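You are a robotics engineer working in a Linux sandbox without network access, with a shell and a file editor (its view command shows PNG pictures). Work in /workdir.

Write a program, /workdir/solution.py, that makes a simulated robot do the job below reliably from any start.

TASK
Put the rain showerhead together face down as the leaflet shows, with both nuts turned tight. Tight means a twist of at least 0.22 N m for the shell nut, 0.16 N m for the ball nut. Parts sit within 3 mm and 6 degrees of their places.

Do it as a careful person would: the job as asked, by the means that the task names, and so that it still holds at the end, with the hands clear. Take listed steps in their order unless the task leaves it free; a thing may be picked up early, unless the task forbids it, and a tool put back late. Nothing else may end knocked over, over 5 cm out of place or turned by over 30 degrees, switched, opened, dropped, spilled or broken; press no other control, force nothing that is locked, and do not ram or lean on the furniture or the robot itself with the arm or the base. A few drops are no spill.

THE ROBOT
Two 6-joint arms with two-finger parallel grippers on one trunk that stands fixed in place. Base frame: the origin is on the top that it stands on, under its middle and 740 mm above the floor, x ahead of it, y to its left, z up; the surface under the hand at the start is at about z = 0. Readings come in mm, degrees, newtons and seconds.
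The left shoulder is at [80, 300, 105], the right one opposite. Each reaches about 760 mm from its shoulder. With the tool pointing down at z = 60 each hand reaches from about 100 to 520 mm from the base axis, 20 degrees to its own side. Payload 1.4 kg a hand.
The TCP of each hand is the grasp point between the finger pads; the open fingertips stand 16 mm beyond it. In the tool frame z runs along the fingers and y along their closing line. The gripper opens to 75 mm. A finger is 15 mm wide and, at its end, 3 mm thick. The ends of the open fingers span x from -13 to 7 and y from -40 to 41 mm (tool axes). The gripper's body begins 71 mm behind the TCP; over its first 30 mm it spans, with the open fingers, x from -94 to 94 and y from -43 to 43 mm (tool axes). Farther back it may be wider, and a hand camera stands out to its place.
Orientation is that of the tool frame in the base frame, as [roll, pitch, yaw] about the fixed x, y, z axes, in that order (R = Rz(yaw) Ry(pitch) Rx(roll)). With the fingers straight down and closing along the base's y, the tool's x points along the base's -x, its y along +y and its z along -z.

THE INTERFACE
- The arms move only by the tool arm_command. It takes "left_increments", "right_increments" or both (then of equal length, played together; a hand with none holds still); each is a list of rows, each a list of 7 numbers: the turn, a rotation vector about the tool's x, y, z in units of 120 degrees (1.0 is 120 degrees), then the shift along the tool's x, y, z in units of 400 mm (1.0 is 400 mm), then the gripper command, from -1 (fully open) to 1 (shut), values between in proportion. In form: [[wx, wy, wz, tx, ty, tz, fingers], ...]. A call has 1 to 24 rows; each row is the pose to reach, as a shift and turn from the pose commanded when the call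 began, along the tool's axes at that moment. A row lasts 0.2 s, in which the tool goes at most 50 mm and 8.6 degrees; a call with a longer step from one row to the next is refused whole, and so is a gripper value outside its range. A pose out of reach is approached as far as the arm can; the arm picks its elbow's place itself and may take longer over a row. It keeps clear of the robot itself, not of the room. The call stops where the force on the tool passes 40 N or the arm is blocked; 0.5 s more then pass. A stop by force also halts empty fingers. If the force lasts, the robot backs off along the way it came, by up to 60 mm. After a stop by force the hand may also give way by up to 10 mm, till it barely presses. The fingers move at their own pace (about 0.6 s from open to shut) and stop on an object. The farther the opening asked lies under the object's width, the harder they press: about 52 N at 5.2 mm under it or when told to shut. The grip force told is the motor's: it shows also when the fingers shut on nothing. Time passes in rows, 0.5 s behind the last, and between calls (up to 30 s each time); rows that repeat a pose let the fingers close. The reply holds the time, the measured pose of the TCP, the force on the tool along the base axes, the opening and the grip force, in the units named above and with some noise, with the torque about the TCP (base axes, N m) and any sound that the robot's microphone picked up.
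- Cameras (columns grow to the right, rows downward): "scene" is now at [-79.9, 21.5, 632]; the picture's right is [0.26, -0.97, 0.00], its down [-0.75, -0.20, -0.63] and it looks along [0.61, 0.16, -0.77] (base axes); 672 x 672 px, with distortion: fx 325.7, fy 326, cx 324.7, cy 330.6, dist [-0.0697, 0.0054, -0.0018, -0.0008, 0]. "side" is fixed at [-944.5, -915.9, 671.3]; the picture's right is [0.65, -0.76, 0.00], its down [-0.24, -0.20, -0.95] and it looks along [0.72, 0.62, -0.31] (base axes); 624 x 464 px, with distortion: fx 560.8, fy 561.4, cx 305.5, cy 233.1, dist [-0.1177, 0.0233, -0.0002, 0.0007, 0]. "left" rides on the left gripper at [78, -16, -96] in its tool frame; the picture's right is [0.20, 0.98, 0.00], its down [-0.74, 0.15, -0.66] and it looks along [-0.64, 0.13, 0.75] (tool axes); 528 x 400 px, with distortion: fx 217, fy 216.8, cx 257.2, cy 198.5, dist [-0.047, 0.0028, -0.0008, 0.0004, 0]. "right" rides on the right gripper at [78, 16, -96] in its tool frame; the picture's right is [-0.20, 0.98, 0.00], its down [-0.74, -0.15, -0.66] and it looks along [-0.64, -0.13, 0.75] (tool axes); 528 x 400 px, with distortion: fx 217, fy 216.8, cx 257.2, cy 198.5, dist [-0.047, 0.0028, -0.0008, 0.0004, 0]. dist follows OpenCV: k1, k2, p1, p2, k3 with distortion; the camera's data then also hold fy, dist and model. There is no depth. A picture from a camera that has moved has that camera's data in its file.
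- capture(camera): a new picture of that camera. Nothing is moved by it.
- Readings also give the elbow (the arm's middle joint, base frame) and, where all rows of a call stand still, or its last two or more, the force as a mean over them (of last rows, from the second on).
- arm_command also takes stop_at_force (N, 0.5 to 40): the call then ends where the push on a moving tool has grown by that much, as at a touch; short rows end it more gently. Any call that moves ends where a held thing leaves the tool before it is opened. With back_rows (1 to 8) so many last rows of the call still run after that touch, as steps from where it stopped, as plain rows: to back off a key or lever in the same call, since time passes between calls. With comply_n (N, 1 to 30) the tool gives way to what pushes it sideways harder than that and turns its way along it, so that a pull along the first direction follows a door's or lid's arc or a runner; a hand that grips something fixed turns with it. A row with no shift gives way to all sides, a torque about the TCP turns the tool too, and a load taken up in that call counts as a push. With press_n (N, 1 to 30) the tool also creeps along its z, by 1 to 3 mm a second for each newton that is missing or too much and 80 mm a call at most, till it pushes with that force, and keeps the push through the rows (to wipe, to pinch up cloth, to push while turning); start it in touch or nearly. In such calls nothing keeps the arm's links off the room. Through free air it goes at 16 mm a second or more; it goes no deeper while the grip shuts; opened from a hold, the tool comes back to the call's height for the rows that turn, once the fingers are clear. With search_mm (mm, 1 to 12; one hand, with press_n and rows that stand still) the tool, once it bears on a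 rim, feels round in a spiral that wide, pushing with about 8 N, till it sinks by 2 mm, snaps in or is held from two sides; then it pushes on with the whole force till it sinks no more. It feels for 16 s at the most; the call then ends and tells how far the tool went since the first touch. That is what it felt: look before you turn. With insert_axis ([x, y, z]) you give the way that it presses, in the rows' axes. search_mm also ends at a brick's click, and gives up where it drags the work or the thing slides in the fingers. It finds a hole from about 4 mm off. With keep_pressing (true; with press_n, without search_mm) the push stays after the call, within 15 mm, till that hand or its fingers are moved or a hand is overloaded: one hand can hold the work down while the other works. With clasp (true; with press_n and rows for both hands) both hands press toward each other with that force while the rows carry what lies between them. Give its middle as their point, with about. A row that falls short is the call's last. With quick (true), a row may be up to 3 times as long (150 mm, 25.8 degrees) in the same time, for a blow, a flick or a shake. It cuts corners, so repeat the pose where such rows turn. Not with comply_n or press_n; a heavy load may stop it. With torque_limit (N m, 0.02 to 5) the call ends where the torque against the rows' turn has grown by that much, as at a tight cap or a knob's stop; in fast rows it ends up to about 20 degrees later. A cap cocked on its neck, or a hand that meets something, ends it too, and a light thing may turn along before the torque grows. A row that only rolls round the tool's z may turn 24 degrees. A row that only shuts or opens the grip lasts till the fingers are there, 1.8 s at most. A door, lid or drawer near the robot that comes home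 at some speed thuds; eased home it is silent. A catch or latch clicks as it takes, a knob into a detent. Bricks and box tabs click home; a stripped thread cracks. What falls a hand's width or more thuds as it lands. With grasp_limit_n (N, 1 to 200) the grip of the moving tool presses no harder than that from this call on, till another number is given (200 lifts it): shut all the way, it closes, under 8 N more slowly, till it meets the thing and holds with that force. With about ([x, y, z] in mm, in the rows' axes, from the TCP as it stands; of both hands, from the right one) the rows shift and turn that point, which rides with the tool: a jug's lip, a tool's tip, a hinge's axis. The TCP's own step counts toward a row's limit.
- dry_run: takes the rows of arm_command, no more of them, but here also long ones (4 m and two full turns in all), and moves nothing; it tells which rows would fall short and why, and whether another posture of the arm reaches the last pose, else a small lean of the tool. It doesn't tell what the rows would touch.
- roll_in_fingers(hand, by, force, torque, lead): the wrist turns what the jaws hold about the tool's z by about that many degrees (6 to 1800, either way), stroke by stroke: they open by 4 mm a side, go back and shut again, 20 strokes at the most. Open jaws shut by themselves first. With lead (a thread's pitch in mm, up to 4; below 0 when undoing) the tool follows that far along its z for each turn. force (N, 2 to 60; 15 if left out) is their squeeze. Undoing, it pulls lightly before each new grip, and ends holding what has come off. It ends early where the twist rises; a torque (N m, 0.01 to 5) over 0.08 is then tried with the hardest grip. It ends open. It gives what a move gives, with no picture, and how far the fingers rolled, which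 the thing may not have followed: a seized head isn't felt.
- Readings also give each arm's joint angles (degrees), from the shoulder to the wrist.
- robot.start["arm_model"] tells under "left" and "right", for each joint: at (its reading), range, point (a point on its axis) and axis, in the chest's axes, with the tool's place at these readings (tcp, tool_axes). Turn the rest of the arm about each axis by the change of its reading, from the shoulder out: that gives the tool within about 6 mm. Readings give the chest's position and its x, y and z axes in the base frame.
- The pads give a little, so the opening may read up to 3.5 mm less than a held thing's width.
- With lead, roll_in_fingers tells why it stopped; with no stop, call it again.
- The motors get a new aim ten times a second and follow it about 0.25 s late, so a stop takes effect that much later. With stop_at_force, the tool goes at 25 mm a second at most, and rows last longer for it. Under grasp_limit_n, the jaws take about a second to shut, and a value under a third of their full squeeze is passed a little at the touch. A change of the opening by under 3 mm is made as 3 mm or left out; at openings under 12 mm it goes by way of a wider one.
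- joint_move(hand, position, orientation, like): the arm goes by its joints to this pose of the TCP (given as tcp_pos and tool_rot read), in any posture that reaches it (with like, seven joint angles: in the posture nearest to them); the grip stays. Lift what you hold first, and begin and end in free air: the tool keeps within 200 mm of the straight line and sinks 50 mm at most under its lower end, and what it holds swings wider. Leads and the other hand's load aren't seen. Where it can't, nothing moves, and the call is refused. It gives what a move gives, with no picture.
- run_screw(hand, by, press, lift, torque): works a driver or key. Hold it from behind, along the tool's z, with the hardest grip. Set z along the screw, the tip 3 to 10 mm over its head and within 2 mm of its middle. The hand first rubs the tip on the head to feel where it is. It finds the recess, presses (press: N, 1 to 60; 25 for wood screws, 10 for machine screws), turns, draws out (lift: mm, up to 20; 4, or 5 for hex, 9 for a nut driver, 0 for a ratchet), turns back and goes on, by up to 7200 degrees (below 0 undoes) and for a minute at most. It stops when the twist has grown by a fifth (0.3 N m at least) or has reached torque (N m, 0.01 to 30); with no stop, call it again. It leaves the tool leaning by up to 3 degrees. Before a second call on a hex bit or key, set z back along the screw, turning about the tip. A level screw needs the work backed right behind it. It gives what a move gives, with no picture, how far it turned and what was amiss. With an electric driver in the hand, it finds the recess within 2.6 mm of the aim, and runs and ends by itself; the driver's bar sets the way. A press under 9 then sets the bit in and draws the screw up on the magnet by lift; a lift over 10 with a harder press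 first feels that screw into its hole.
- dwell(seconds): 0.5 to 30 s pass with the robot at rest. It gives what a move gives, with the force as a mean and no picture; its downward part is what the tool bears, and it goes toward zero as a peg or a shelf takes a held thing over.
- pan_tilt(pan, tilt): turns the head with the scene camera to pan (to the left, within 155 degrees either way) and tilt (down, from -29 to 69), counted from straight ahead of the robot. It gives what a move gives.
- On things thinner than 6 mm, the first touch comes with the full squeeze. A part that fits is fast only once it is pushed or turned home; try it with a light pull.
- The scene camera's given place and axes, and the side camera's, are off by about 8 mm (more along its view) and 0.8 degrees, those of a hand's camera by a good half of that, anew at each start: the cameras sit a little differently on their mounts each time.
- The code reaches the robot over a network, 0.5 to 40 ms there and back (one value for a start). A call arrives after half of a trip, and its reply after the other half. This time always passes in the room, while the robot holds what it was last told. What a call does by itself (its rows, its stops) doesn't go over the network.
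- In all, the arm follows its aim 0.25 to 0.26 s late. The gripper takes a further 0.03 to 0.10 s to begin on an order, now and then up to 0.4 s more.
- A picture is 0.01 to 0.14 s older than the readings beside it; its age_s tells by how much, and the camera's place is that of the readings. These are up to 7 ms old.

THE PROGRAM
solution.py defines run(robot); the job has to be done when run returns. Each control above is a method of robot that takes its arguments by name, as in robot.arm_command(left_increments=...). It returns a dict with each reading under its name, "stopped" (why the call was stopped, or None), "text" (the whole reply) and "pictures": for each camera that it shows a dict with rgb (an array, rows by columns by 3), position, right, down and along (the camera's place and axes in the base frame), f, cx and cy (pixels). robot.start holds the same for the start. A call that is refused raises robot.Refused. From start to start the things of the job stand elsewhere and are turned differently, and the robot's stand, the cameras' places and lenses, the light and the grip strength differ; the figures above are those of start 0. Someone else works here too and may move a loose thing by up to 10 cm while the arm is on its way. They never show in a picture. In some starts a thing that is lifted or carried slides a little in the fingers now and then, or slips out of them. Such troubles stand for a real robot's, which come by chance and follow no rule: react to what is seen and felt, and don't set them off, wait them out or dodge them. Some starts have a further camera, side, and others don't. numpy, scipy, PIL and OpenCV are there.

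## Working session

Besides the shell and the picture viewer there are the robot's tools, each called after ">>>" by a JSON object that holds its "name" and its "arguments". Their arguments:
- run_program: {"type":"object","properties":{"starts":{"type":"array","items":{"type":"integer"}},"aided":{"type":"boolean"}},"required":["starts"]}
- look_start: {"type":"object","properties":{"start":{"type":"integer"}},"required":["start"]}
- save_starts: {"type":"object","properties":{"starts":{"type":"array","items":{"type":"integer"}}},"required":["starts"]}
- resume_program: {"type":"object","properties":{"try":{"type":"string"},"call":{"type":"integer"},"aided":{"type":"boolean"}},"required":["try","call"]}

Start 0 reads:
clock: 0.0
left_tcp_pos: [397.4, 294.1, 111.7]
left_tool_rot: [-179.4, -0.3, -179.7]
left_wrist_force: [0.2, -0.2, 0.1]
left_moment: [-0.02, -0.02, -0.01]
left_finger_gap: 75.2
left_gripper_force: 0.1
left_joint angles: [0.6, 24.8, 0.0, 77.4, 78.1, 89.4, 0.8]
left_elbow: [191.0, 299.1, 345.2]
right_tcp_pos: [397.5, -294.5, 124.4]
right_tool_rot: [179.4, -0.7, 179.7]
right_wrist_force: [-1.0, 0.7, 0.0]
right_moment: [0.02, 0.02, 0.01]
right_finger_gap: 75.2
right_gripper_force: 0.0
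right_joint angles: [0.5, 25.3, 0.0, 73.7, 81.6, 89.4, 0.9]
right_elbow: [192.9, -299.1, 343.9]
chest position: [0.0, -0.1, 104.9]
chest axes: [[1.0, 0.0, 0.0], [0.0, 1.0, 0.0], [0.0, 0.0, 1.0]]
head pan, tilt: [15.1, 50.7]
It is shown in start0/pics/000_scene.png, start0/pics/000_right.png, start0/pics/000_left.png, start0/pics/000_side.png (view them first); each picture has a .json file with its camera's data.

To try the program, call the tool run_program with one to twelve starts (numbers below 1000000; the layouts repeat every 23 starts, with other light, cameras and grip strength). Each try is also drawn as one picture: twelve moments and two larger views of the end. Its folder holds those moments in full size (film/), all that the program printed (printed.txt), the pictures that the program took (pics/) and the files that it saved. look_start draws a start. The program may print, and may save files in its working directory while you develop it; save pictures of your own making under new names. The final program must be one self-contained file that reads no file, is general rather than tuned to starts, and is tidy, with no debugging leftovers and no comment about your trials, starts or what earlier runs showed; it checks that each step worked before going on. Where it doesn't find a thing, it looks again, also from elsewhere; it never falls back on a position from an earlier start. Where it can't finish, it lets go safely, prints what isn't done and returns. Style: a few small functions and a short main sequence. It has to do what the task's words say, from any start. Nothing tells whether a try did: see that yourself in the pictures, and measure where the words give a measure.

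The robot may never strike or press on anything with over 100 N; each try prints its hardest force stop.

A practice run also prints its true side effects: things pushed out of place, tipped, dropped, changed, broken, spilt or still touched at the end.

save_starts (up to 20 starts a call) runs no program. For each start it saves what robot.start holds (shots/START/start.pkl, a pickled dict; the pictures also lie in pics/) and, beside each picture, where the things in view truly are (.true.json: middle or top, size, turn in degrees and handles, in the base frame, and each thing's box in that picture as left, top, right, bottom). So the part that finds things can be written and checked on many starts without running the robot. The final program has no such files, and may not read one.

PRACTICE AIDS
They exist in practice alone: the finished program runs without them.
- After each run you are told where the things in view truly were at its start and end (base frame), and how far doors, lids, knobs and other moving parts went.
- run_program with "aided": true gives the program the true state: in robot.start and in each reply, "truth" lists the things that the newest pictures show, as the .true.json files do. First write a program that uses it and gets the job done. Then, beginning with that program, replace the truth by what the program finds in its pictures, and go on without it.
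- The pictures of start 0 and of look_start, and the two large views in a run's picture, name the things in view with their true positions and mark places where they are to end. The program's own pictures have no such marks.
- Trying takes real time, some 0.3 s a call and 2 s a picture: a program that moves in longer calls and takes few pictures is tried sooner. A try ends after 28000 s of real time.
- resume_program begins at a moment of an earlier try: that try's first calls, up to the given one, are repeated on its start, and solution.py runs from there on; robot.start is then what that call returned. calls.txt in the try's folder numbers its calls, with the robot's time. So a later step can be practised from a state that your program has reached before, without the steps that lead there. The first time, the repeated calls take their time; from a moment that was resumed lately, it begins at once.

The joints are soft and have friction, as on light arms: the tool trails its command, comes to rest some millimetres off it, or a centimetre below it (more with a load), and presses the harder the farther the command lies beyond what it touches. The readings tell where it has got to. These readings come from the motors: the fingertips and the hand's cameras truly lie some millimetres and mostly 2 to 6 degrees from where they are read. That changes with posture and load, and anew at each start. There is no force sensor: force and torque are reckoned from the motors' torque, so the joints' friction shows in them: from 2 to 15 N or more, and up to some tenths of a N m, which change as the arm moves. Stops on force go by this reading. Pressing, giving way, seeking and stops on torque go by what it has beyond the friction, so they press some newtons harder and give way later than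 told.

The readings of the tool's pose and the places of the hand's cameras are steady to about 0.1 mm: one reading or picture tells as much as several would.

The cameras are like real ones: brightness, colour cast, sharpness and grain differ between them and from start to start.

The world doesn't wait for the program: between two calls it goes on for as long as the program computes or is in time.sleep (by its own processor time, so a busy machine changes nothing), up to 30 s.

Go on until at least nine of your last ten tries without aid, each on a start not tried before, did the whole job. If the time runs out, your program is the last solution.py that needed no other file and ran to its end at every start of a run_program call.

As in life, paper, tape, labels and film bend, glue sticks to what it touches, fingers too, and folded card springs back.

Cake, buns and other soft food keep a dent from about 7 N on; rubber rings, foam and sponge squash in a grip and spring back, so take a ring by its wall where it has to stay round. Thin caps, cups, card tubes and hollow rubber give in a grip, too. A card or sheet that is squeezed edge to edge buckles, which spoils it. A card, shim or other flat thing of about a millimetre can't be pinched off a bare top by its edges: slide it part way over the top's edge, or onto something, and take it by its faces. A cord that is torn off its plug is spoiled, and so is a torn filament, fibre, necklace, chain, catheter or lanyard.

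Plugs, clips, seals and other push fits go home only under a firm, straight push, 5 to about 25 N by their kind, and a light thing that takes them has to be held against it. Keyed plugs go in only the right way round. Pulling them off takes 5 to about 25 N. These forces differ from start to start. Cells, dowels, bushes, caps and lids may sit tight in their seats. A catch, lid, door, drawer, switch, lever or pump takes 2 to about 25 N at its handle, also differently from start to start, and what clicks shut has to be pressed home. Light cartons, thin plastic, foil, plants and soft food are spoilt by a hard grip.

```bash
cd /workdir; ls -laR . | head -50; cat start0/pics/*.json; nproc; free -g; python3 -c "import cv2, scipy, numpy; print(cv2.__version__, scipy.__version__, numpy.__version__)"; python3 --version; pip list 2>/dev/null
```

```text
.:
total 16
drwxr-xr-x  4 agent agent 4096 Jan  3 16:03 .
drwxr-xr-x 22 root  root  4096 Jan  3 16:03 ..
drwxr-xr-x  2 agent agent 4096 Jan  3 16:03 pics
drwxr-xr-x  3 agent agent 4096 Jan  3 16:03 start0

./pics:
total 8
drwxr-xr-x 2 agent agent 4096 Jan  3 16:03 .
drwxr-xr-x 4 agent agent 4096 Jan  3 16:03 ..

./start0:
total 12
drwxr-xr-x 3 agent agent 4096 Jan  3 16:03 .
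drwxr-xr-x 4 agent agent 4096 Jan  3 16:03 ..
drwxr-xr-x 2 agent agent 4096 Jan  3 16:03 pics

./start0/pics:
total 1544
drwxr-xr-x 2 agent agent   4096 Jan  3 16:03 .
drwxr-xr-x 3 agent agent   4096 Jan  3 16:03 ..
-rw-r--r-- 1 agent agent    273 Jan  1  1970 000_left.json
-rw-r--r-- 1 agent agent 243256 Jan  1  1970 000_left.png
-rw-r--r-- 1 agent agent    275 Jan  1  1970 000_right.json
-rw-r--r-- 1 agent agent 219421 Jan  1  1970 000_right.png
-rw-r--r-- 1 agent agent    274 Jan  1  1970 000_scene.json
-rw-r--r-- 1 agent agent 655826 Jan  1  1970 000_scene.png
-rw-r--r-- 1 agent agent    276 Jan  1  1970 000_side.json
-rw-r--r-- 1 agent agent 429503 Jan  1  1970 000_side.png
{"position": [318.6, 280.1, 208.2], "right": [-0.2066, 0.9783, -0.0117], "down": [0.7405, 0.1642, 0.6516], "along": [0.6395, 0.126, -0.7585], "f": 217.0, "cx": 257.2, "cy": 198.5, "fy": 216.8, "dist": [-0.047, 0.0028, -0.0008, 0.0004, 0], "model": "radial", "age_s": 0.108}{"position": [320.3, -279.2, 221.1], "right": [0.2093, 0.9778, 0.0068], "down": [0.7446, -0.1638, 0.6471], "along": [0.6339, -0.1304, -0.7623], "f": 217.0, "cx": 257.2, "cy": 198.5, "fy": 216.8, "dist": [-0.047, 0.0028, -0.0008, 0.0004, 0], "model": "radial", "age_s": 0.112}{"position": [-79.9, 21.5, 632.0], "right": [0.2599, -0.9656, 0.0], "down": [-0.7475, -0.2012, -0.6331], "along": [0.6113, 0.1646, -0.7741], "f": 325.7, "cx": 324.7, "cy": 330.6, "fy": 326.0, "dist": [-0.0697, 0.0054, -0.0018, -0.0008, 0], "model": "radial", "age_s": 0.117}{"position": [-944.5, -915.9, 671.3], "right": [0.6488, -0.7609, 0.0], "down": [-0.2375, -0.2025, -0.9501], "along": [0.7229, 0.6164, -0.3121], "f": 560.8, "cx": 305.5, "cy": 233.1, "fy": 561.4, "dist": [-0.1177, 0.0233, -0.0002, 0.0007, 0], "model": "radial", "age_s": 0.115}2
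               total        used        free      shared  buff/cache   available
Mem:               3           0           3           0           0           3
Swap:              0           0           0
4.12.0 1.16.1 2.3.5
Python 3.13.15
```

View /workdir/start0/pics/000_scene.png

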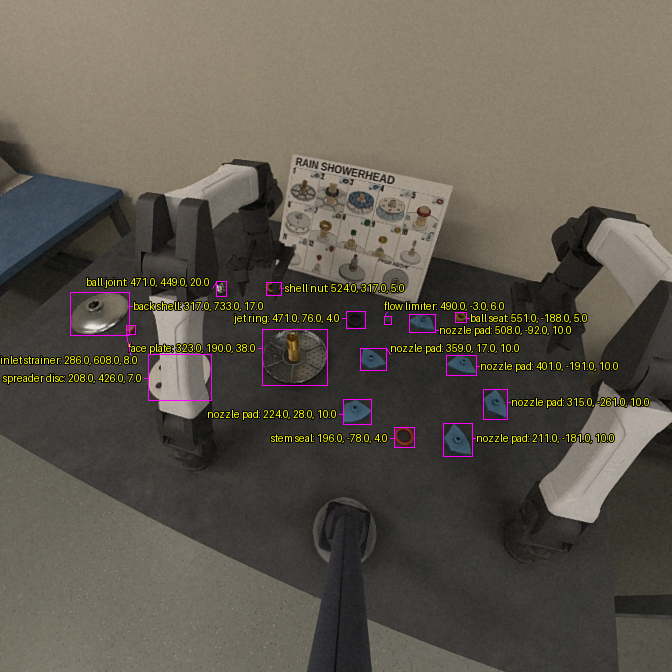

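View /workdir/start0/pics/000_right.png

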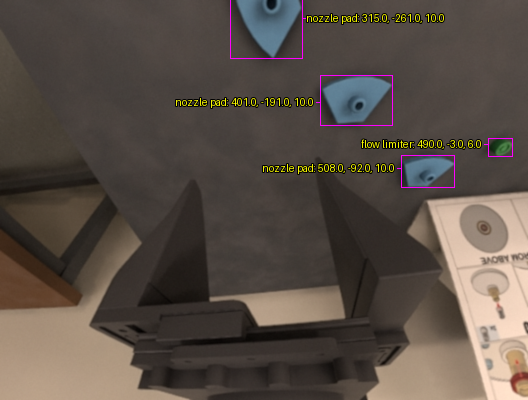

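View /workdir/start0/pics/000_left.png

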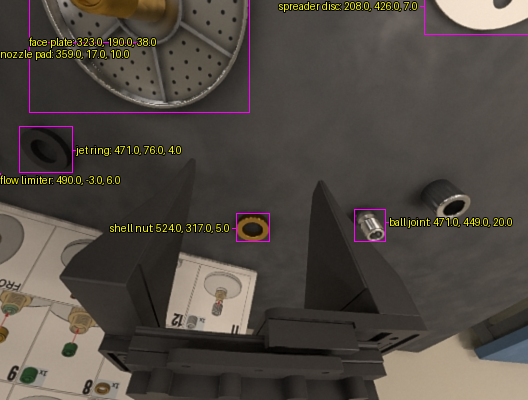

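View /workdir/start0/pics/000_side.png

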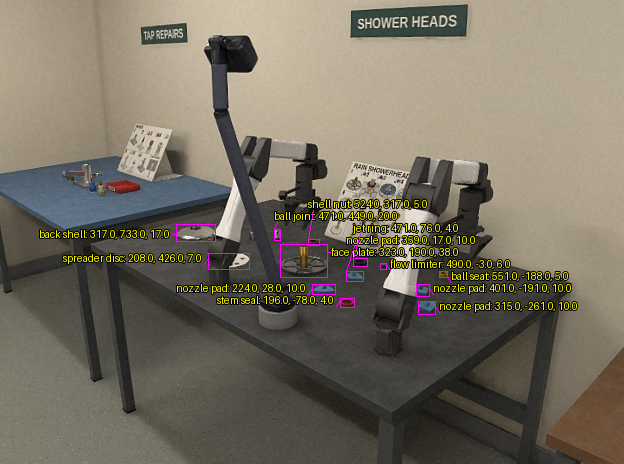

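>>> {"name": "save_starts", "arguments": {"starts": [0,1,2,3,4,5,6,7,8,9,10,11,12,13,14,15,16,17,18,19]}}

```text
shots/0: start.pkl, pics/000_scene.true.json, pics/000_right.true.json, pics/000_left.true.json, pics/000_side.true.json
shots/1: start.pkl, pics/000_scene.true.json, pics/000_right.true.json, pics/000_left.true.json, pics/000_side.true.json
shots/2: start.pkl, pics/000_scene.true.json, pics/000_right.true.json, pics/000_left.true.json, pics/000_side.true.json
shots/3: start.pkl, pics/000_scene.true.json, pics/000_right.true.json, pics/000_left.true.json, pics/000_side.true.json
shots/4: start.pkl, pics/000_scene.true.json, pics/000_right.true.json, pics/000_left.true.json, pics/000_side.true.json
shots/5: start.pkl, pics/000_scene.true.json, pics/000_right.true.json, pics/000_left.true.json, pics/000_side.true.json
shots/6: start.pkl, pics/000_scene.true.json, pics/000_right.true.json, pics/000_left.true.json, pics/000_side.true.json
shots/7: start.pkl, pics/000_scene.true.json, pics/000_right.true.json, pics/000_left.true.json, pics/000_side.true.json
shots/8: start.pkl, pics/000_scene.true.json, pics/000_right.true.json, pics/000_left.true.json, pics/000_side.true.json
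shots/9: start.pkl, pics/000_scene.true.json, pics/000_right.true.json, pics/000_left.true.json, pics/000_side.true.json
shots/10: start.pkl, pics/000_scene.true.json, pics/000_right.true.json, pics/000_left.true.json, pics/000_side.true.json
shots/11: start.pkl, pics/000_scene.true.json, pics/000_right.true.json, pics/000_left.true.json, pics/000_side.true.json
shots/12: start.pkl, pics/000_scene.true.json, pics/000_right.true.json, pics/000_left.true.json, pics/000_side.true.json
shots/13: start.pkl, pics/000_scene.true.json, pics/000_right.true.json, pics/000_left.true.json, pics/000_side.true.json
shots/14: start.pkl, pics/000_scene.true.json, pics/000_right.true.json, pics/000_left.true.json, pics/000_side.true.json
shots/15: start.pkl, pics/000_scene.true.json, pics/000_right.true.json, pics/000_left.true.json, pics/000_side.true.json
shots/16: start.pkl, pics/000_scene.true.json, pics/000_right.true.json, pics/000_left.true.json, pics/000_side.true.json
shots/17: start.pkl, pics/000_scene.true.json, pics/000_right.true.json, pics/000_left.true.json, pics/000_side.true.json
shots/18: start.pkl, pics/000_scene.true.json, pics/000_right.true.json, pics/000_left.true.json, pics/000_side.true.json
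shots/19: start.pkl, pics/000_scene.true.json, pics/000_right.true.json, pics/000_left.true.json, pics/000_side.true.json
```

>>> {"name": "save_starts", "arguments": {"starts": [20,21,22,23,24,25,26,27,28,29,30,31,32,33,34,35,36,37,38,39]}}

```text
shots/20: start.pkl, pics/000_scene.true.json, pics/000_right.true.json, pics/000_left.true.json, pics/000_side.true.json
shots/21: start.pkl, pics/000_scene.true.json, pics/000_right.true.json, pics/000_left.true.json, pics/000_side.true.json
shots/22: start.pkl, pics/000_scene.true.json, pics/000_right.true.json, pics/000_left.true.json, pics/000_side.true.json
shots/23: start.pkl, pics/000_scene.true.json, pics/000_right.true.json, pics/000_left.true.json, pics/000_side.true.json
shots/24: start.pkl, pics/000_scene.true.json, pics/000_right.true.json, pics/000_left.true.json, pics/000_side.true.json
shots/25: start.pkl, pics/000_scene.true.json, pics/000_right.true.json, pics/000_left.true.json, pics/000_side.true.json
shots/26: start.pkl, pics/000_scene.true.json, pics/000_right.true.json, pics/000_left.true.json, pics/000_side.true.json
shots/27: start.pkl, pics/000_scene.true.json, pics/000_right.true.json, pics/000_left.true.json, pics/000_side.true.json
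shots/28: start.pkl, pics/000_scene.true.json, pics/000_right.true.json, pics/000_left.true.json, pics/000_side.true.json
shots/29: start.pkl, pics/000_scene.true.json, pics/000_right.true.json, pics/000_left.true.json, pics/000_side.true.json
shots/30: start.pkl, pics/000_scene.true.json, pics/000_right.true.json, pics/000_left.true.json, pics/000_side.true.json
shots/31: start.pkl, pics/000_scene.true.json, pics/000_right.true.json, pics/000_left.true.json, pics/000_side.true.json
shots/32: start.pkl, pics/000_scene.true.json, pics/000_right.true.json, pics/000_left.true.json, pics/000_side.true.json
shots/33: start.pkl, pics/000_scene.true.json, pics/000_right.true.json, pics/000_left.true.json, pics/000_side.true.json
shots/34: start.pkl, pics/000_scene.true.json, pics/000_right.true.json, pics/000_left.true.json, pics/000_side.true.json
shots/35: start.pkl, pics/000_scene.true.json, pics/000_right.true.json, pics/000_left.true.json, pics/000_side.true.json
shots/36: start.pkl, pics/000_scene.true.json, pics/000_right.true.json, pics/000_left.true.json, pics/000_side.true.json
shots/37: start.pkl, pics/000_scene.true.json, pics/000_right.true.json, pics/000_left.true.json, pics/000_side.true.json
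shots/38: start.pkl, pics/000_scene.true.json, pics/000_right.true.json, pics/000_left.true.json, pics/000_side.true.json
shots/39: start.pkl, pics/000_scene.true.json, pics/000_right.true.json, pics/000_left.true.json, pics/000_side.true.json
```

```bash
cd /workdir; ls -R shots/0; cat shots/0/pics/000_scene.true.json; echo; python3 -c "
import pickle
s=pickle.load(open('shots/0/start.pkl','rb'))
for k,v in s.items():
    if k=='pictures':
        for c,p in v.items():
            print(c,{a:(b if a!='rgb' else b.shape) for a,b in p.items()})
    else: print(k,repr(v))
"
```

```text
shots/0:
pics
start.pkl

shots/0/pics:
000_left.json
000_left.png
000_left.true.json
000_right.json
000_right.png
000_right.true.json
000_scene.json
000_scene.png
000_scene.true.json
000_side.json
000_side.png
000_side.true.json
{"time_s": 0.0, "things": [{"name": "face plate", "centre": [323.0, 190.0, 38.0], "size": [150.0, 150.0, 76.0], "yaw": -17.0, "tilt": 0, "foot_top_z": [0.0, 76.0], "box": [262, 329, 327, 385]}, {"name": "nozzle pad", "centre": [359.0, 17.0, 10.0], "size": [43.0, 67.0, 20.0], "yaw": -28.0, "tilt": 0, "foot_top_z": [0.0, 20.0], "box": [360, 348, 386, 370]}, {"name": "nozzle pad", "centre": [315.0, -261.0, 10.0], "size": [43.0, 67.0, 20.0], "yaw": -72.0, "tilt": 0, "foot_top_z": [0.0, 20.0], "box": [483, 389, 507, 419]}, {"name": "nozzle pad", "centre": [401.0, -191.0, 10.0], "size": [43.0, 67.0, 20.0], "yaw": 173.0, "tilt": 0, "foot_top_z": [0.0, 20.0], "box": [446, 355, 476, 375]}, {"name": "nozzle pad", "centre": [211.0, -181.0, 10.0], "size": [43.0, 67.0, 20.0], "yaw": -58.0, "tilt": 0, "foot_top_z": [0.0, 20.0], "box": [443, 423, 472, 456]}, {"name": "nozzle pad", "centre": [508.0, -92.0, 10.0], "size": [43.0, 67.0, 20.0], "yaw": 169.0, "tilt": 0, "foot_top_z": [0.0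, 20.0], "box": [409, 314, 435, 332]}, {"name": "nozzle pad", "centre": [224.0, 28.0, 10.0], "size": [43.0, 67.0, 20.0], "yaw": -143.0, "tilt": 0, "foot_top_z": [0.0, 20.0], "box": [343, 399, 371, 424]}, {"name": "jet ring", "centre": [471.0, 76.0, 4.0], "size": [48.0, 48.0, 9.0], "yaw": -144.0, "tilt": 0, "foot_top_z": [0.0, 9.0], "box": [346, 311, 365, 328]}, {"name": "spreader disc", "centre": [208.0, 426.0, 7.0], "size": [138.0, 138.0, 14.0], "yaw": -156.0, "tilt": 0, "foot_top_z": [0.0, 14.0], "box": [148, 354, 211, 400]}, {"name": "stem seal", "centre": [196.0, -78.0, 4.0], "size": [38.0, 38.0, 8.0], "yaw": 14.0, "tilt": 0, "foot_top_z": [0.0, 8.0], "box": [394, 427, 414, 447]}, {"name": "back shell", "centre": [317.0, 733.0, 17.0], "size": [150.0, 150.0, 35.0], "yaw": 1.0, "tilt": 0, "foot_top_z": [0.0, 35.0], "box": [70, 292, 129, 335]}, {"name": "flow limiter", "centre": [490.0, -3.0, 6.0], "size": [18.0, 18.0, 12.0], "yaw": -94.0, "tilt": 0, "foot_top_z": [0.0, 12.0], "box": [384, 316, 391, 324]}, {"name": "ball seat", "centre": [551.0, -188.0, 5.0], "size": [26.0, 26.0, 10.0], "yaw": 93.0, "tilt": 0, "foot_top_z": [0.0, 10.0], "box": [455, 312, 466, 322]}, {"name": "ball joint", "centre": [471.0, 449.0, 20.0], "size": [25.0, 25.0, 39.0], "yaw": 122.0, "tilt": 0, "foot_top_z": [0.0, 39.0], "box": [216, 281, 226, 296]}, {"name": "inlet strainer", "centre": [286.0, 608.0, 8.0], "size": [19.0, 19.0, 16.0], "yaw": -172.0, "tilt": 0, "foot_top_z": [0.0, 16.0], "box": [126, 325, 135, 334]}, {"name": "shell nut", "centre": [524.0, 317.0, 5.0], "size": [42.0, 42.0, 11.0], "yaw": -86.0, "tilt": 0, "foot_top_z": [0.0, 11.0], "box": [266, 282, 281, 295]}]}
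stopped None
text 'clock: 0.0\nleft_tcp_pos: [397.4, 294.1, 111.7]\nleft_tool_rot: [-179.4, -0.3, -179.7]\nleft_wrist_force: [0.2, -0.2, 0.1]\nleft_moment: [-0.02, -0.02, -0.01]\nleft_finger_gap: 75.2\nleft_gripper_force: 0.1\nleft_joint angles: [0.6, 24.8, 0.0, 77.4, 78.1, 89.4, 0.8]\nleft_elbow: [191.0, 299.1, 345.2]\nright_tcp_pos: [397.5, -294.5, 124.4]\nright_tool_rot: [179.4, -0.7, 179.7]\nright_wrist_force: [-1.0, 0.7, 0.0]\nright_moment: [0.02, 0.02, 0.01]\nright_finger_gap: 75.2\nright_gripper_force: 0.0\nright_joint angles: [0.5, 25.3, 0.0, 73.7, 81.6, 89.4, 0.9]\nright_elbow: [192.9, -299.1, 343.9]\nchest position: [0.0, -0.1, 104.9]\nchest axes: [[1.0, 0.0, 0.0], [0.0, 1.0, 0.0], [0.0, 0.0, 1.0]]\nhead pan, tilt: [15.1, 50.7]'
clock 0.0
left_tcp_pos [397.4, 294.1, 111.7]
left_tool_rot [-179.4, -0.3, -179.7]
left_wrist_force [0.2, -0.2, 0.1]
left_moment [-0.02, -0.02, -0.01]
left_finger_gap 75.2
left_gripper_force 0.1
left_joint angles [0.6, 24.8, 0.0, 77.4, 78.1, 89.4, 0.8]
left_elbow [191.0, 299.1, 345.2]
right_tcp_pos [397.5, -294.5, 124.4]
right_tool_rot [179.4, -0.7, 179.7]
right_wrist_force [-1.0, 0.7, 0.0]
right_moment [0.02, 0.02, 0.01]
right_finger_gap 75.2
right_gripper_force 0.0
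right_joint angles [0.5, 25.3, 0.0, 73.7, 81.6, 89.4, 0.9]
right_elbow [192.9, -299.1, 343.9]
chest position [0.0, -0.1, 104.9]
chest axes [[1.0, 0.0, 0.0], [0.0, 1.0, 0.0], [0.0, 0.0, 1.0]]
head pan, tilt [15.1, 50.7]
scene {'position': array([-79.9,  21.5, 632. ]), 'right': array([ 0.2599, -0.9656,  0.    ]), 'down': array([-0.7475, -0.2012, -0.6331]), 'along': array([ 0.6113,  0.1646, -0.7741]), 'f': 325.7, 'cx': 324.7, 'cy': 330.6, 'fy': 326.0, 'dist': array([-0.0697,  0.0054, -0.0018, -0.0008,  0.    ]), 'model': 'radial', 'age_s': 0.117, 'rgb': (672, 672, 3)}
right {'position': array([ 320.3, -279.2,  221.1]), 'right': array([0.2093, 0.9778, 0.0068]), 'down': array([ 0.7446, -0.1638,  0.6471]), 'along': array([ 0.6339, -0.1304, -0.7623]), 'f': 217.0, 'cx': 257.2, 'cy': 198.5, 'fy': 216.8, 'dist': array([-0.047 ,  0.0028, -0.0008,  0.0004,  0.    ]), 'model': 'radial', 'age_s': 0.112, 'rgb': (400, 528, 3)}
left {'position': array([318.6, 280.1, 208.2]), 'right': array([-0.2066,  0.9783, -0.0117]), 'down': array([0.7405, 0.1642, 0.6516]), 'along': array([ 0.6395,  0.126 , -0.7585]), 'f': 217.0, 'cx': 257.2, 'cy': 198.5, 'fy': 216.8, 'dist': array([-0.047 ,  0.0028, -0.0008,  0.0004,  0.    ]), 'model': 'radial', 'age_s': 0.108, 'rgb': (400, 528, 3)}
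side {'position': array([-944.5, -915.9,  671.3]), 'right': array([ 0.6488, -0.7609,  0.    ]), 'down': array([-0.2375, -0.2025, -0.9501]), 'along': array([ 0.7229,  0.6164, -0.3121]), 'f': 560.8, 'cx': 305.5, 'cy': 233.1, 'fy': 561.4, 'dist': array([-0.1177,  0.0233, -0.0002,  0.0007,  0.    ]), 'model': 'radial', 'age_s': 0.115, 'rgb': (464, 624, 3)}
arm_model {'left': {'at': [0.58, 24.77, 0.0, 77.43, 78.09, 89.36, 0.84], 'range': [[-148.0, 173.0], [-88.0, 118.0], [0.0, 0.0], [2.0, 175.0], [-88.0, 88.0], [2.0, 178.0], [-118.0, 118.0]], 'point': [[60.0, 300.0, -40.9], [80.0, 299.8, 0.0], [80.0, 299.8, 0.0], [190.6, 298.7, 239.7], [442.7, 296.1, 246.6], [481.9, 295.7, 172.4], [442.2, 295.7, 137.3]], 'axis': [[0.0, 0.0, -1.0], [0.0101, 0.9999, 0.0], [0.0, 0.0, 0.0], [0.0101, 0.9999, 0.0], [0.0101, 0.9999, 0.0], [0.9999, -0.0101, -0.0052], [0.0053, 0.0111, 0.9999]], 'slides': [False, False, False, False, False, False, False], 'tcp': [397.5, 294.1, 6.5], 'tool_axes': [[-1.0, -0.0045, 0.0053], [-0.0045, 0.9999, -0.011], [-0.0053, -0.0111, -0.9999]]}, 'right': {'at': [0.53, 25.34, 0.0, 73.72, 81.63, 89.38, 0.86], 'range': [[-148.0, 173.0], [-88.0, 118.0], [0.0, 0.0], [2.0, 175.0], [-88.0, 88.0], [2.0, 178.0], [-118.0, 118.0]], 'point': [[60.0, -300.0, -40.9], [80.0, -299.8, 0.0], [80.0, -299.8, 0.0], [193.0, -298.8, 238.6], [444.4, -296.4, 259.3], [483.0, -296.1, 184.8], [443.0, -296.1, 150.0]], 'axis': [[0.0, 0.0, 1.0], [-0.0092, 1.0, 0.0], [0.0, 0.0, 0.0], [-0.0092, 1.0, 0.0], [-0.0092, 1.0, 0.0], [-0.9999, -0.0092, 0.0123], [-0.0124, 0.0107, -0.9999]], 'slides': [False, False, False, False, False, False, False], 'tcp': [397.4, -294.4, 19.5], 'tool_axes': [[-0.9999, 0.0059, 0.0124], [0.006, 0.9999, 0.0106], [-0.0124, 0.0107, -0.9999]]}}
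```

```bash
cd /workdir; cat > lay.py <<'E'
import json,pickle,glob,collections
import numpy as np
allp=collections.defaultdict(list)
for s in range(40):
    th={}
    for c in ['scene','left','right','side']:
        try: j=json.load(open(f'shots/{s}/pics/000_{c}.true.json'))
        except: continue
        for t in j['things']:
            th[(t['name'],tuple(t['centre']))]=t
    st=pickle.load(open(f'shots/{s}/start.pkl','rb'))
    print(s, list(st['pictures'].keys()), st['head pan, tilt'], st['left_tcp_pos'], st['right_tcp_pos'], st['chest position'], st['pictures']['scene']['position'], st['pictures']['scene']['f'],st['pictures']['left']['f'], st['pictures']['left']['rgb'].shape, st['pictures']['scene']['rgb'].shape)
    if s<26:
      for k in sorted(th):
        t=th[k]; print('    ',t['name'],t['centre'],t['size'],t['yaw'],t['tilt'], {a:b for a,b in t.items() if a not in('name','centre','size','yaw','tilt','box','foot_top_z')}) if s<3 else None
    for k in th: allp[k[0]].append(list(k[1])+th[k]['size'])
for n,v in allp.items():
    v=np.array(v); print(n,len(v),v.min(0),v.max(0))
E
python3 lay.py
```

```text
0 ['scene', 'right', 'left', 'side'] [15.1, 50.7] [397.4, 294.1, 111.7] [397.5, -294.5, 124.4] [0.0, -0.1, 104.9] [-79.9  21.5 632. ] 325.7 217.0 (400, 528, 3) (672, 672, 3)
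     back shell [317.0, 733.0, 17.0] [150.0, 150.0, 35.0] 1.0 0 {}
     ball joint [471.0, 449.0, 20.0] [25.0, 25.0, 39.0] 122.0 0 {}
     ball seat [551.0, -188.0, 5.0] [26.0, 26.0, 10.0] 93.0 0 {}
     face plate [323.0, 190.0, 38.0] [150.0, 150.0, 76.0] -17.0 0 {}
     flow limiter [490.0, -3.0, 6.0] [18.0, 18.0, 12.0] -94.0 0 {}
     inlet strainer [286.0, 608.0, 8.0] [19.0, 19.0, 16.0] -172.0 0 {}
     jet ring [471.0, 76.0, 4.0] [48.0, 48.0, 9.0] -144.0 0 {}
     nozzle pad [211.0, -181.0, 10.0] [43.0, 67.0, 20.0] -58.0 0 {}
     nozzle pad [224.0, 28.0, 10.0] [43.0, 67.0, 20.0] -143.0 0 {}
     nozzle pad [315.0, -261.0, 10.0] [43.0, 67.0, 20.0] -72.0 0 {}
     nozzle pad [359.0, 17.0, 10.0] [43.0, 67.0, 20.0] -28.0 0 {}
     nozzle pad [401.0, -191.0, 10.0] [43.0, 67.0, 20.0] 173.0 0 {}
     nozzle pad [508.0, -92.0, 10.0] [43.0, 67.0, 20.0] 169.0 0 {}
     shell nut [524.0, 317.0, 5.0] [42.0, 42.0, 11.0] -86.0 0 {}
     spreader disc [208.0, 426.0, 7.0] [138.0, 138.0, 14.0] -156.0 0 {}
     stem seal [196.0, -78.0, 4.0] [38.0, 38.0, 8.0] 14.0 0 {}
1 ['scene', 'right', 'left', 'side'] [8.4, 49.6] [396.3, 293.8, 117.7] [397.8, -293.9, 125.3] [0.1, -0.2, 105.1] [-76.7  12.3 633.7] 348.9 217.0 (400, 528, 3) (672, 672, 3)
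     back shell [582.0, 466.0, 17.0] [150.0, 150.0, 35.0] 133.0 0 {}
     ball joint [511.0, 149.0, 20.0] [25.0, 25.0, 39.0] -79.0 0 {}
     ball seat [504.0, -271.0, 5.0] [26.0, 26.0, 10.0] 93.0 0 {}
     face plate [368.0, 69.0, 38.0] [150.0, 150.0, 76.0] -60.0 0 {}
     flow limiter [314.0, -330.0, 6.0] [18.0, 18.0, 12.0] -12.0 0 {}
     inlet strainer [238.0, 405.0, 8.0] [19.0, 19.0, 16.0] -73.0 0 {}
     jet ring [525.0, 80.0, 4.0] [48.0, 48.0, 9.0] -48.0 0 {}
     nozzle pad [158.0, 47.0, 10.0] [43.0, 67.0, 20.0] 119.0 0 {}
     nozzle pad [194.0, -121.0, 10.0] [43.0, 67.0, 20.0] 92.0 0 {}
     nozzle pad [301.0, -132.0, 10.0] [43.0, 67.0, 20.0] -76.0 0 {}
     nozzle pad [398.0, -322.0, 10.0] [43.0, 67.0, 20.0] -143.0 0 {}
     nozzle pad [416.0, -200.0, 10.0] [43.0, 67.0, 20.0] 145.0 0 {}
     nozzle pad [537.0, -209.0, 10.0] [43.0, 67.0, 20.0] -102.0 0 {}
     shell nut [574.0, 294.0, 5.0] [42.0, 42.0, 11.0] 38.0 0 {}
     spreader disc [354.0, 293.0, 7.0] [138.0, 138.0, 14.0] -109.0 0 {}
     stem seal [510.0, -59.0, 4.0] [38.0, 38.0, 8.0] 15.0 0 {}
2 ['scene', 'right', 'left', 'side'] [-13.5, 59.1] [396.9, 294.1, 117.3] [158.7, -538.6, 124.6] [0.0, -0.1, 105.0] [-89.  -17.  620.6] 398.5 217.0 (400, 528, 3) (672, 672, 3)
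     back shell [408.0, 136.0, 17.0] [150.0, 150.0, 35.0] 178.0 0 {}
     ball joint [185.0, -144.0, 20.0] [25.0, 25.0, 39.0] 115.0 0 {}
     ball seat [550.0, -451.0, 5.0] [26.0, 26.0, 10.0] 145.0 0 {}
     face plate [421.0, -174.0, 38.0] [150.0, 150.0, 76.0] -58.0 0 {}
     flow limiter [215.0, -405.0, 6.0] [18.0, 18.0, 12.0] 3.0 0 {}
     inlet strainer [439.0, -1.0, 8.0] [19.0, 19.0, 16.0] 158.0 0 {}
     jet ring [282.0, -498.0, 4.0] [48.0, 48.0, 9.0] -83.0 0 {}
     nozzle pad [218.0, -267.0, 10.0] [43.0, 67.0, 20.0] -56.0 0 {}
     nozzle pad [348.0, -641.0, 10.0] [43.0, 67.0, 20.0] 177.0 0 {}
     nozzle pad [394.0, -339.0, 10.0] [43.0, 67.0, 20.0] -171.0 0 {}
     nozzle pad [448.0, -426.0, 10.0] [43.0, 67.0, 20.0] -6.0 0 {}
     nozzle pad [479.0, -548.0, 10.0] [43.0, 67.0, 20.0] -82.0 0 {}
     nozzle pad [643.0, -585.0, 10.0] [43.0, 67.0, 20.0] 163.0 0 {}
     shell nut [511.0, 11.0, 5.0] [42.0, 42.0, 11.0] 8.0 0 {}
     spreader disc [186.0, 81.0, 7.0] [138.0, 138.0, 14.0] -148.0 0 {}
     stem seal [580.0, -326.0, 4.0] [38.0, 38.0, 8.0] -156.0 0 {}
3 ['scene', 'right', 'left', 'side'] [11.1, 52.3] [397.4, 294.7, 116.6] [397.2, -295.5, 124.1] [-0.0, -0.0, 105.3] [-80.3  15.6 629.8] 357.6 217.0 (400, 528, 3) (672, 672, 3)
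4 ['scene', 'right', 'left', 'side'] [7.4, 58.7] [397.3, 293.5, 117.4] [397.6, -294.0, 124.5] [0.0, -0.1, 105.2] [-87.1   9.5 621.2] 352.9 217.0 (400, 528, 3) (672, 672, 3)
5 ['scene', 'right', 'left', 'side'] [16.3, 54.4] [398.2, 293.3, 118.2] [397.4, -293.9, 125.3] [-0.2, -0.0, 105.0] [-84.4  22.1 626.8] 390.9 217.0 (400, 528, 3) (672, 672, 3)
6 ['scene', 'right', 'left', 'side'] [12.9, 47.9] [397.4, 294.2, 117.4] [397.3, -294.0, 124.8] [0.1, 0.1, 105.0] [-76.3  19.1 636.3] 379.8 217.0 (400, 528, 3) (672, 672, 3)
7 ['scene', 'right', 'left', 'side'] [17.4, 56.2] [396.9, 294.3, 116.4] [398.3, -294.0, 124.6] [-0.1, 0.2, 104.9] [-86.8  22.9 624.4] 350.5 217.0 (400, 528, 3) (672, 672, 3)
8 ['scene', 'right', 'left', 'side'] [21.9, 49.9] [397.1, 293.7, 116.4] [398.2, -294.3, 124.4] [-0.1, 0.1, 105.0] [-82.2  31.3 633.4] 337.8 217.0 (400, 528, 3) (672, 672, 3)
9 ['scene', 'right', 'left', 'side'] [16.7, 63.9] [397.7, 293.2, 114.0] [397.0, -293.5, 124.8] [-0.0, -0.1, 105.0] [-96.1  19.1 614.8] 329.4 217.0 (400, 528, 3) (672, 672, 3)
10 ['scene', 'right', 'left', 'side'] [10.4, 49.1] [397.4, 293.4, 116.9] [396.9, -294.4, 124.6] [-0.2, -0.0, 105.0] [-76.7  15.3 634.4] 361.0 217.0 (400, 528, 3) (672, 672, 3)
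11 ['scene', 'right', 'left', 'side'] [-12.5, 62.8] [397.9, 293.7, 108.4] [158.4, -538.4, 124.4] [-0.0, -0.1, 105.0] [-93.4 -14.8 616.1] 367.2 217.0 (400, 528, 3) (672, 672, 3)
12 ['scene', 'right', 'left', 'side'] [15.5, 65.5] [397.5, 293.4, 113.5] [398.3, -293.6, 123.8] [0.0, -0.1, 104.9] [-97.9  17.2 613. ] 328.8 217.0 (400, 528, 3) (672, 672, 3)
13 ['scene', 'right', 'left', 'side'] [22.3, 55.2] [397.6, 296.1, 113.0] [397.8, -294.1, 124.7] [0.0, -0.1, 104.8] [-87.9  29.5 625.8] 329.8 217.0 (400, 528, 3) (672, 672, 3)
14 ['scene', 'right', 'left', 'side'] [8.0, 62.6] [397.5, 294.0, 119.2] [306.3, -294.3, 126.7] [-0.1, 0.2, 104.9] [-92.2   9.6 616.3] 356.4 217.0 (400, 528, 3) (672, 672, 3)
15 ['scene', 'right', 'left', 'side'] [10.8, 56.9] [397.5, 294.2, 116.8] [397.0, -294.5, 125.1] [-0.2, 0.0, 104.9] [-85.5  14.2 623.5] 329.9 217.0 (400, 528, 3) (672, 672, 3)
16 ['scene', 'right', 'left', 'side'] [16.8, 56.3] [397.3, 294.5, 117.0] [397.2, -293.5, 124.6] [0.0, 0.1, 104.8] [-86.6  22.1 624.3] 385.0 217.0 (400, 528, 3) (672, 672, 3)
17 ['scene', 'right', 'left', 'side'] [16.5, 52.6] [398.1, 294.0, 113.6] [398.4, -293.5, 124.8] [0.1, -0.0, 104.9] [-82.5  23.1 629.4] 342.2 217.0 (400, 528, 3) (672, 672, 3)
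18 ['scene', 'right', 'left', 'side'] [25.7, 60.3] [397.1, 293.0, 116.9] [396.6, -293.9, 125.1] [-0.2, 0.0, 104.8] [-95.6  31.1 619.1] 358.0 217.0 (400, 528, 3) (672, 672, 3)
19 ['scene', 'right', 'left', 'side'] [16.1, 53.1] [396.6, 293.4, 117.4] [397.1, -294.1, 125.4] [-0.0, 0.0, 105.2] [-82.9  22.3 628.7] 365.0 217.0 (400, 528, 3) (672, 672, 3)
20 ['scene', 'right', 'left', 'side'] [17.1, 57.6] [397.2, 293.6, 117.7] [397.2, -294.1, 125.0] [-0.0, 0.1, 105.1] [-88.5  22.  622.5] 365.3 217.0 (400, 528, 3) (672, 672, 3)
21 ['scene', 'right', 'left', 'side'] [8.5, 57.2] [397.2, 293.9, 118.1] [397.7, -294.7, 124.5] [-0.0, -0.1, 104.9] [-85.4  11.1 623.1] 403.7 217.0 (400, 528, 3) (672, 672, 3)
22 ['scene', 'right', 'left', 'side'] [3.2, 53.9] [397.9, 293.6, 110.4] [397.7, -294.6, 124.4] [0.0, -0.0, 105.0] [-80.7   4.5 627.6] 360.5 217.0 (400, 528, 3) (672, 672, 3)
23 ['scene', 'right', 'left', 'side'] [13.9, 56.2] [397.7, 294.1, 111.6] [397.4, -294.4, 124.6] [0.0, 0.1, 104.9] [-85.6  18.4 624.4] 338.5 217.0 (400, 528, 3) (672, 672, 3)
24 ['scene', 'right', 'left', 'side'] [9.1, 57.2] [396.3, 293.9, 118.0] [398.1, -294.0, 125.3] [-0.1, 0.1, 105.0] [-85.5  11.9 623. ] 400.6 217.0 (400, 528, 3) (672, 672, 3)
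25 ['scene', 'right', 'left', 'side'] [-13.2, 60.6] [397.4, 294.1, 117.2] [158.8, -538.3, 124.7] [0.1, -0.0, 105.0] [-90.8 -16.2 618.6] 325.9 217.0 (400, 528, 3) (672, 672, 3)
26 ['scene', 'right', 'left', 'side'] [9.6, 56.1] [397.5, 294.9, 116.7] [397.2, -295.3, 124.4] [0.0, -0.1, 104.9] [-84.4  12.7 624.5] 408.8 217.0 (400, 528, 3) (672, 672, 3)
27 ['scene', 'right', 'left', 'side'] [5.5, 54.2] [397.1, 293.2, 117.6] [397.5, -293.6, 124.5] [-0.1, 0.1, 104.9] [-81.3   7.5 627.1] 359.8 217.0 (400, 528, 3) (672, 672, 3)
28 ['scene', 'right', 'left', 'side'] [16.4, 55.7] [398.3, 293.3, 118.5] [397.3, -293.5, 125.5] [0.1, -0.1, 104.9] [-85.9  21.8 625. ] 332.0 217.0 (400, 528, 3) (672, 672, 3)
29 ['scene', 'right', 'left', 'side'] [11.8, 47.6] [397.5, 294.1, 117.6] [397.4, -294.1, 125.0] [-0.1, 0.2, 105.1] [-75.7  17.6 636.6] 324.6 217.0 (400, 528, 3) (672, 672, 3)
30 ['scene', 'right', 'left', 'side'] [16.1, 59.7] [396.9, 294.5, 116.3] [398.1, -294.0, 124.3] [0.2, 0.0, 105.0] [-90.6  19.9 619.8] 402.8 217.0 (400, 528, 3) (672, 672, 3)
31 ['scene', 'right', 'left', 'side'] [21.4, 51.7] [396.7, 293.8, 116.4] [398.4, -294.4, 124.4] [-0.1, -0.1, 104.9] [-83.8  29.8 630.6] 369.3 217.0 (400, 528, 3) (672, 672, 3)
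32 ['scene', 'right', 'left', 'side'] [15.1, 53.8] [397.5, 293.1, 113.6] [397.2, -293.6, 124.7] [-0.1, -0.0, 105.0] [-83.2  20.7 627.7] 363.6 217.0 (400, 528, 3) (672, 672, 3)
33 ['scene', 'right', 'left', 'side'] [11.8, 57.0] [397.5, 293.3, 116.9] [397.4, -294.4, 124.5] [-0.1, 0.0, 104.9] [-86.   15.5 623.3] 342.9 217.0 (400, 528, 3) (672, 672, 3)
34 ['scene', 'right', 'left', 'side'] [-11.6, 54.0] [397.9, 293.8, 108.4] [158.5, -538.5, 124.7] [-0.1, 0.1, 104.9] [-82.3 -16.  627.5] 338.0 217.0 (400, 528, 3) (672, 672, 3)
35 ['scene', 'right', 'left', 'side'] [13.8, 58.9] [397.2, 293.4, 113.8] [398.6, -293.3, 124.1] [0.1, -0.0, 105.0] [-88.8  17.4 620.8] 386.2 217.0 (400, 528, 3) (672, 672, 3)
36 ['scene', 'right', 'left', 'side'] [23.2, 54.4] [397.8, 296.2, 113.0] [397.7, -293.8, 124.6] [0.2, 0.1, 105.1] [-87.5  31.1 626.9] 399.9 217.0 (400, 528, 3) (672, 672, 3)
37 ['scene', 'right', 'left', 'side'] [9.4, 60.3] [397.3, 294.2, 118.9] [306.1, -294.6, 126.4] [0.1, 0.0, 105.0] [-89.4  11.7 619.1] 350.7 217.0 (400, 528, 3) (672, 672, 3)
38 ['scene', 'right', 'left', 'side'] [13.4, 58.8] [397.5, 294.3, 117.2] [397.2, -294.5, 125.1] [0.1, 0.1, 104.9] [-88.6  17.  620.9] 370.7 217.0 (400, 528, 3) (672, 672, 3)
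39 ['scene', 'right', 'left', 'side'] [14.7, 52.3] [397.4, 294.7, 117.1] [396.9, -293.8, 124.7] [-0.0, -0.1, 104.8] [-81.5  20.6 629.8] 369.2 217.0 (400, 528, 3) (672, 672, 3)
face plate 40 [ 191. -174.   38.  150.  150.   76.] [536. 252.  38. 150. 150.  76.]
nozzle pad 240 [  78. -641.   10.   43.   67.   20.] [643. 357.  10.  43.  67.  20.]
jet ring 40 [ 112. -498.    4.   48.   48.    9.] [543. 439.   4.  48.  48.   9.]
spreader disc 40 [ 117. -115.    7.  138.  138.   14.] [442. 502.   7. 138. 138.  14.]
stem seal 40 [ 116. -504.    4.   38.   38.    8.] [612. 325.   4.  38.  38.   8.]
back shell 40 [262. 136.  17. 150. 150.  35.] [822. 733.  17. 150. 150.  35.]
flow limiter 40 [  43. -405.    6.   18.   18.   12.] [576. 317.   6.  18.  18.  12.]
ball seat 40 [  72. -451.    5.   26.   26.   10.] [587. 160.   5.  26.  26.  10.]
ball joint 40 [ 185. -144.   20.   25.   25.   39.] [641. 606.  20.  25.  25.  39.]
inlet strainer 40 [119.  -1.   8.  19.  19.  16.] [674. 704.   8.  19.  19.  16.]
shell nut 40 [197.   6.   5.  42.  42.  11.] [689. 565.   5.  42.  42.  11.]
```

```bash
cd /workdir; python3 -c "
import cv2,numpy as np
ims=[cv2.imread(f'shots/{s}/pics/000_scene.png') for s in range(0,6)]
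cv2.imwrite('m1.png',np.vstack([np.hstack(ims[:3]),np.hstack(ims[3:])]))
im=cv2.imread('shots/21/pics/000_scene.png'); cv2.imwrite('m2.png',cv2.resize(im,None,fx=2,fy=2,interpolation=cv2.INTER_CUBIC))
"
```

```text
(no output)
```

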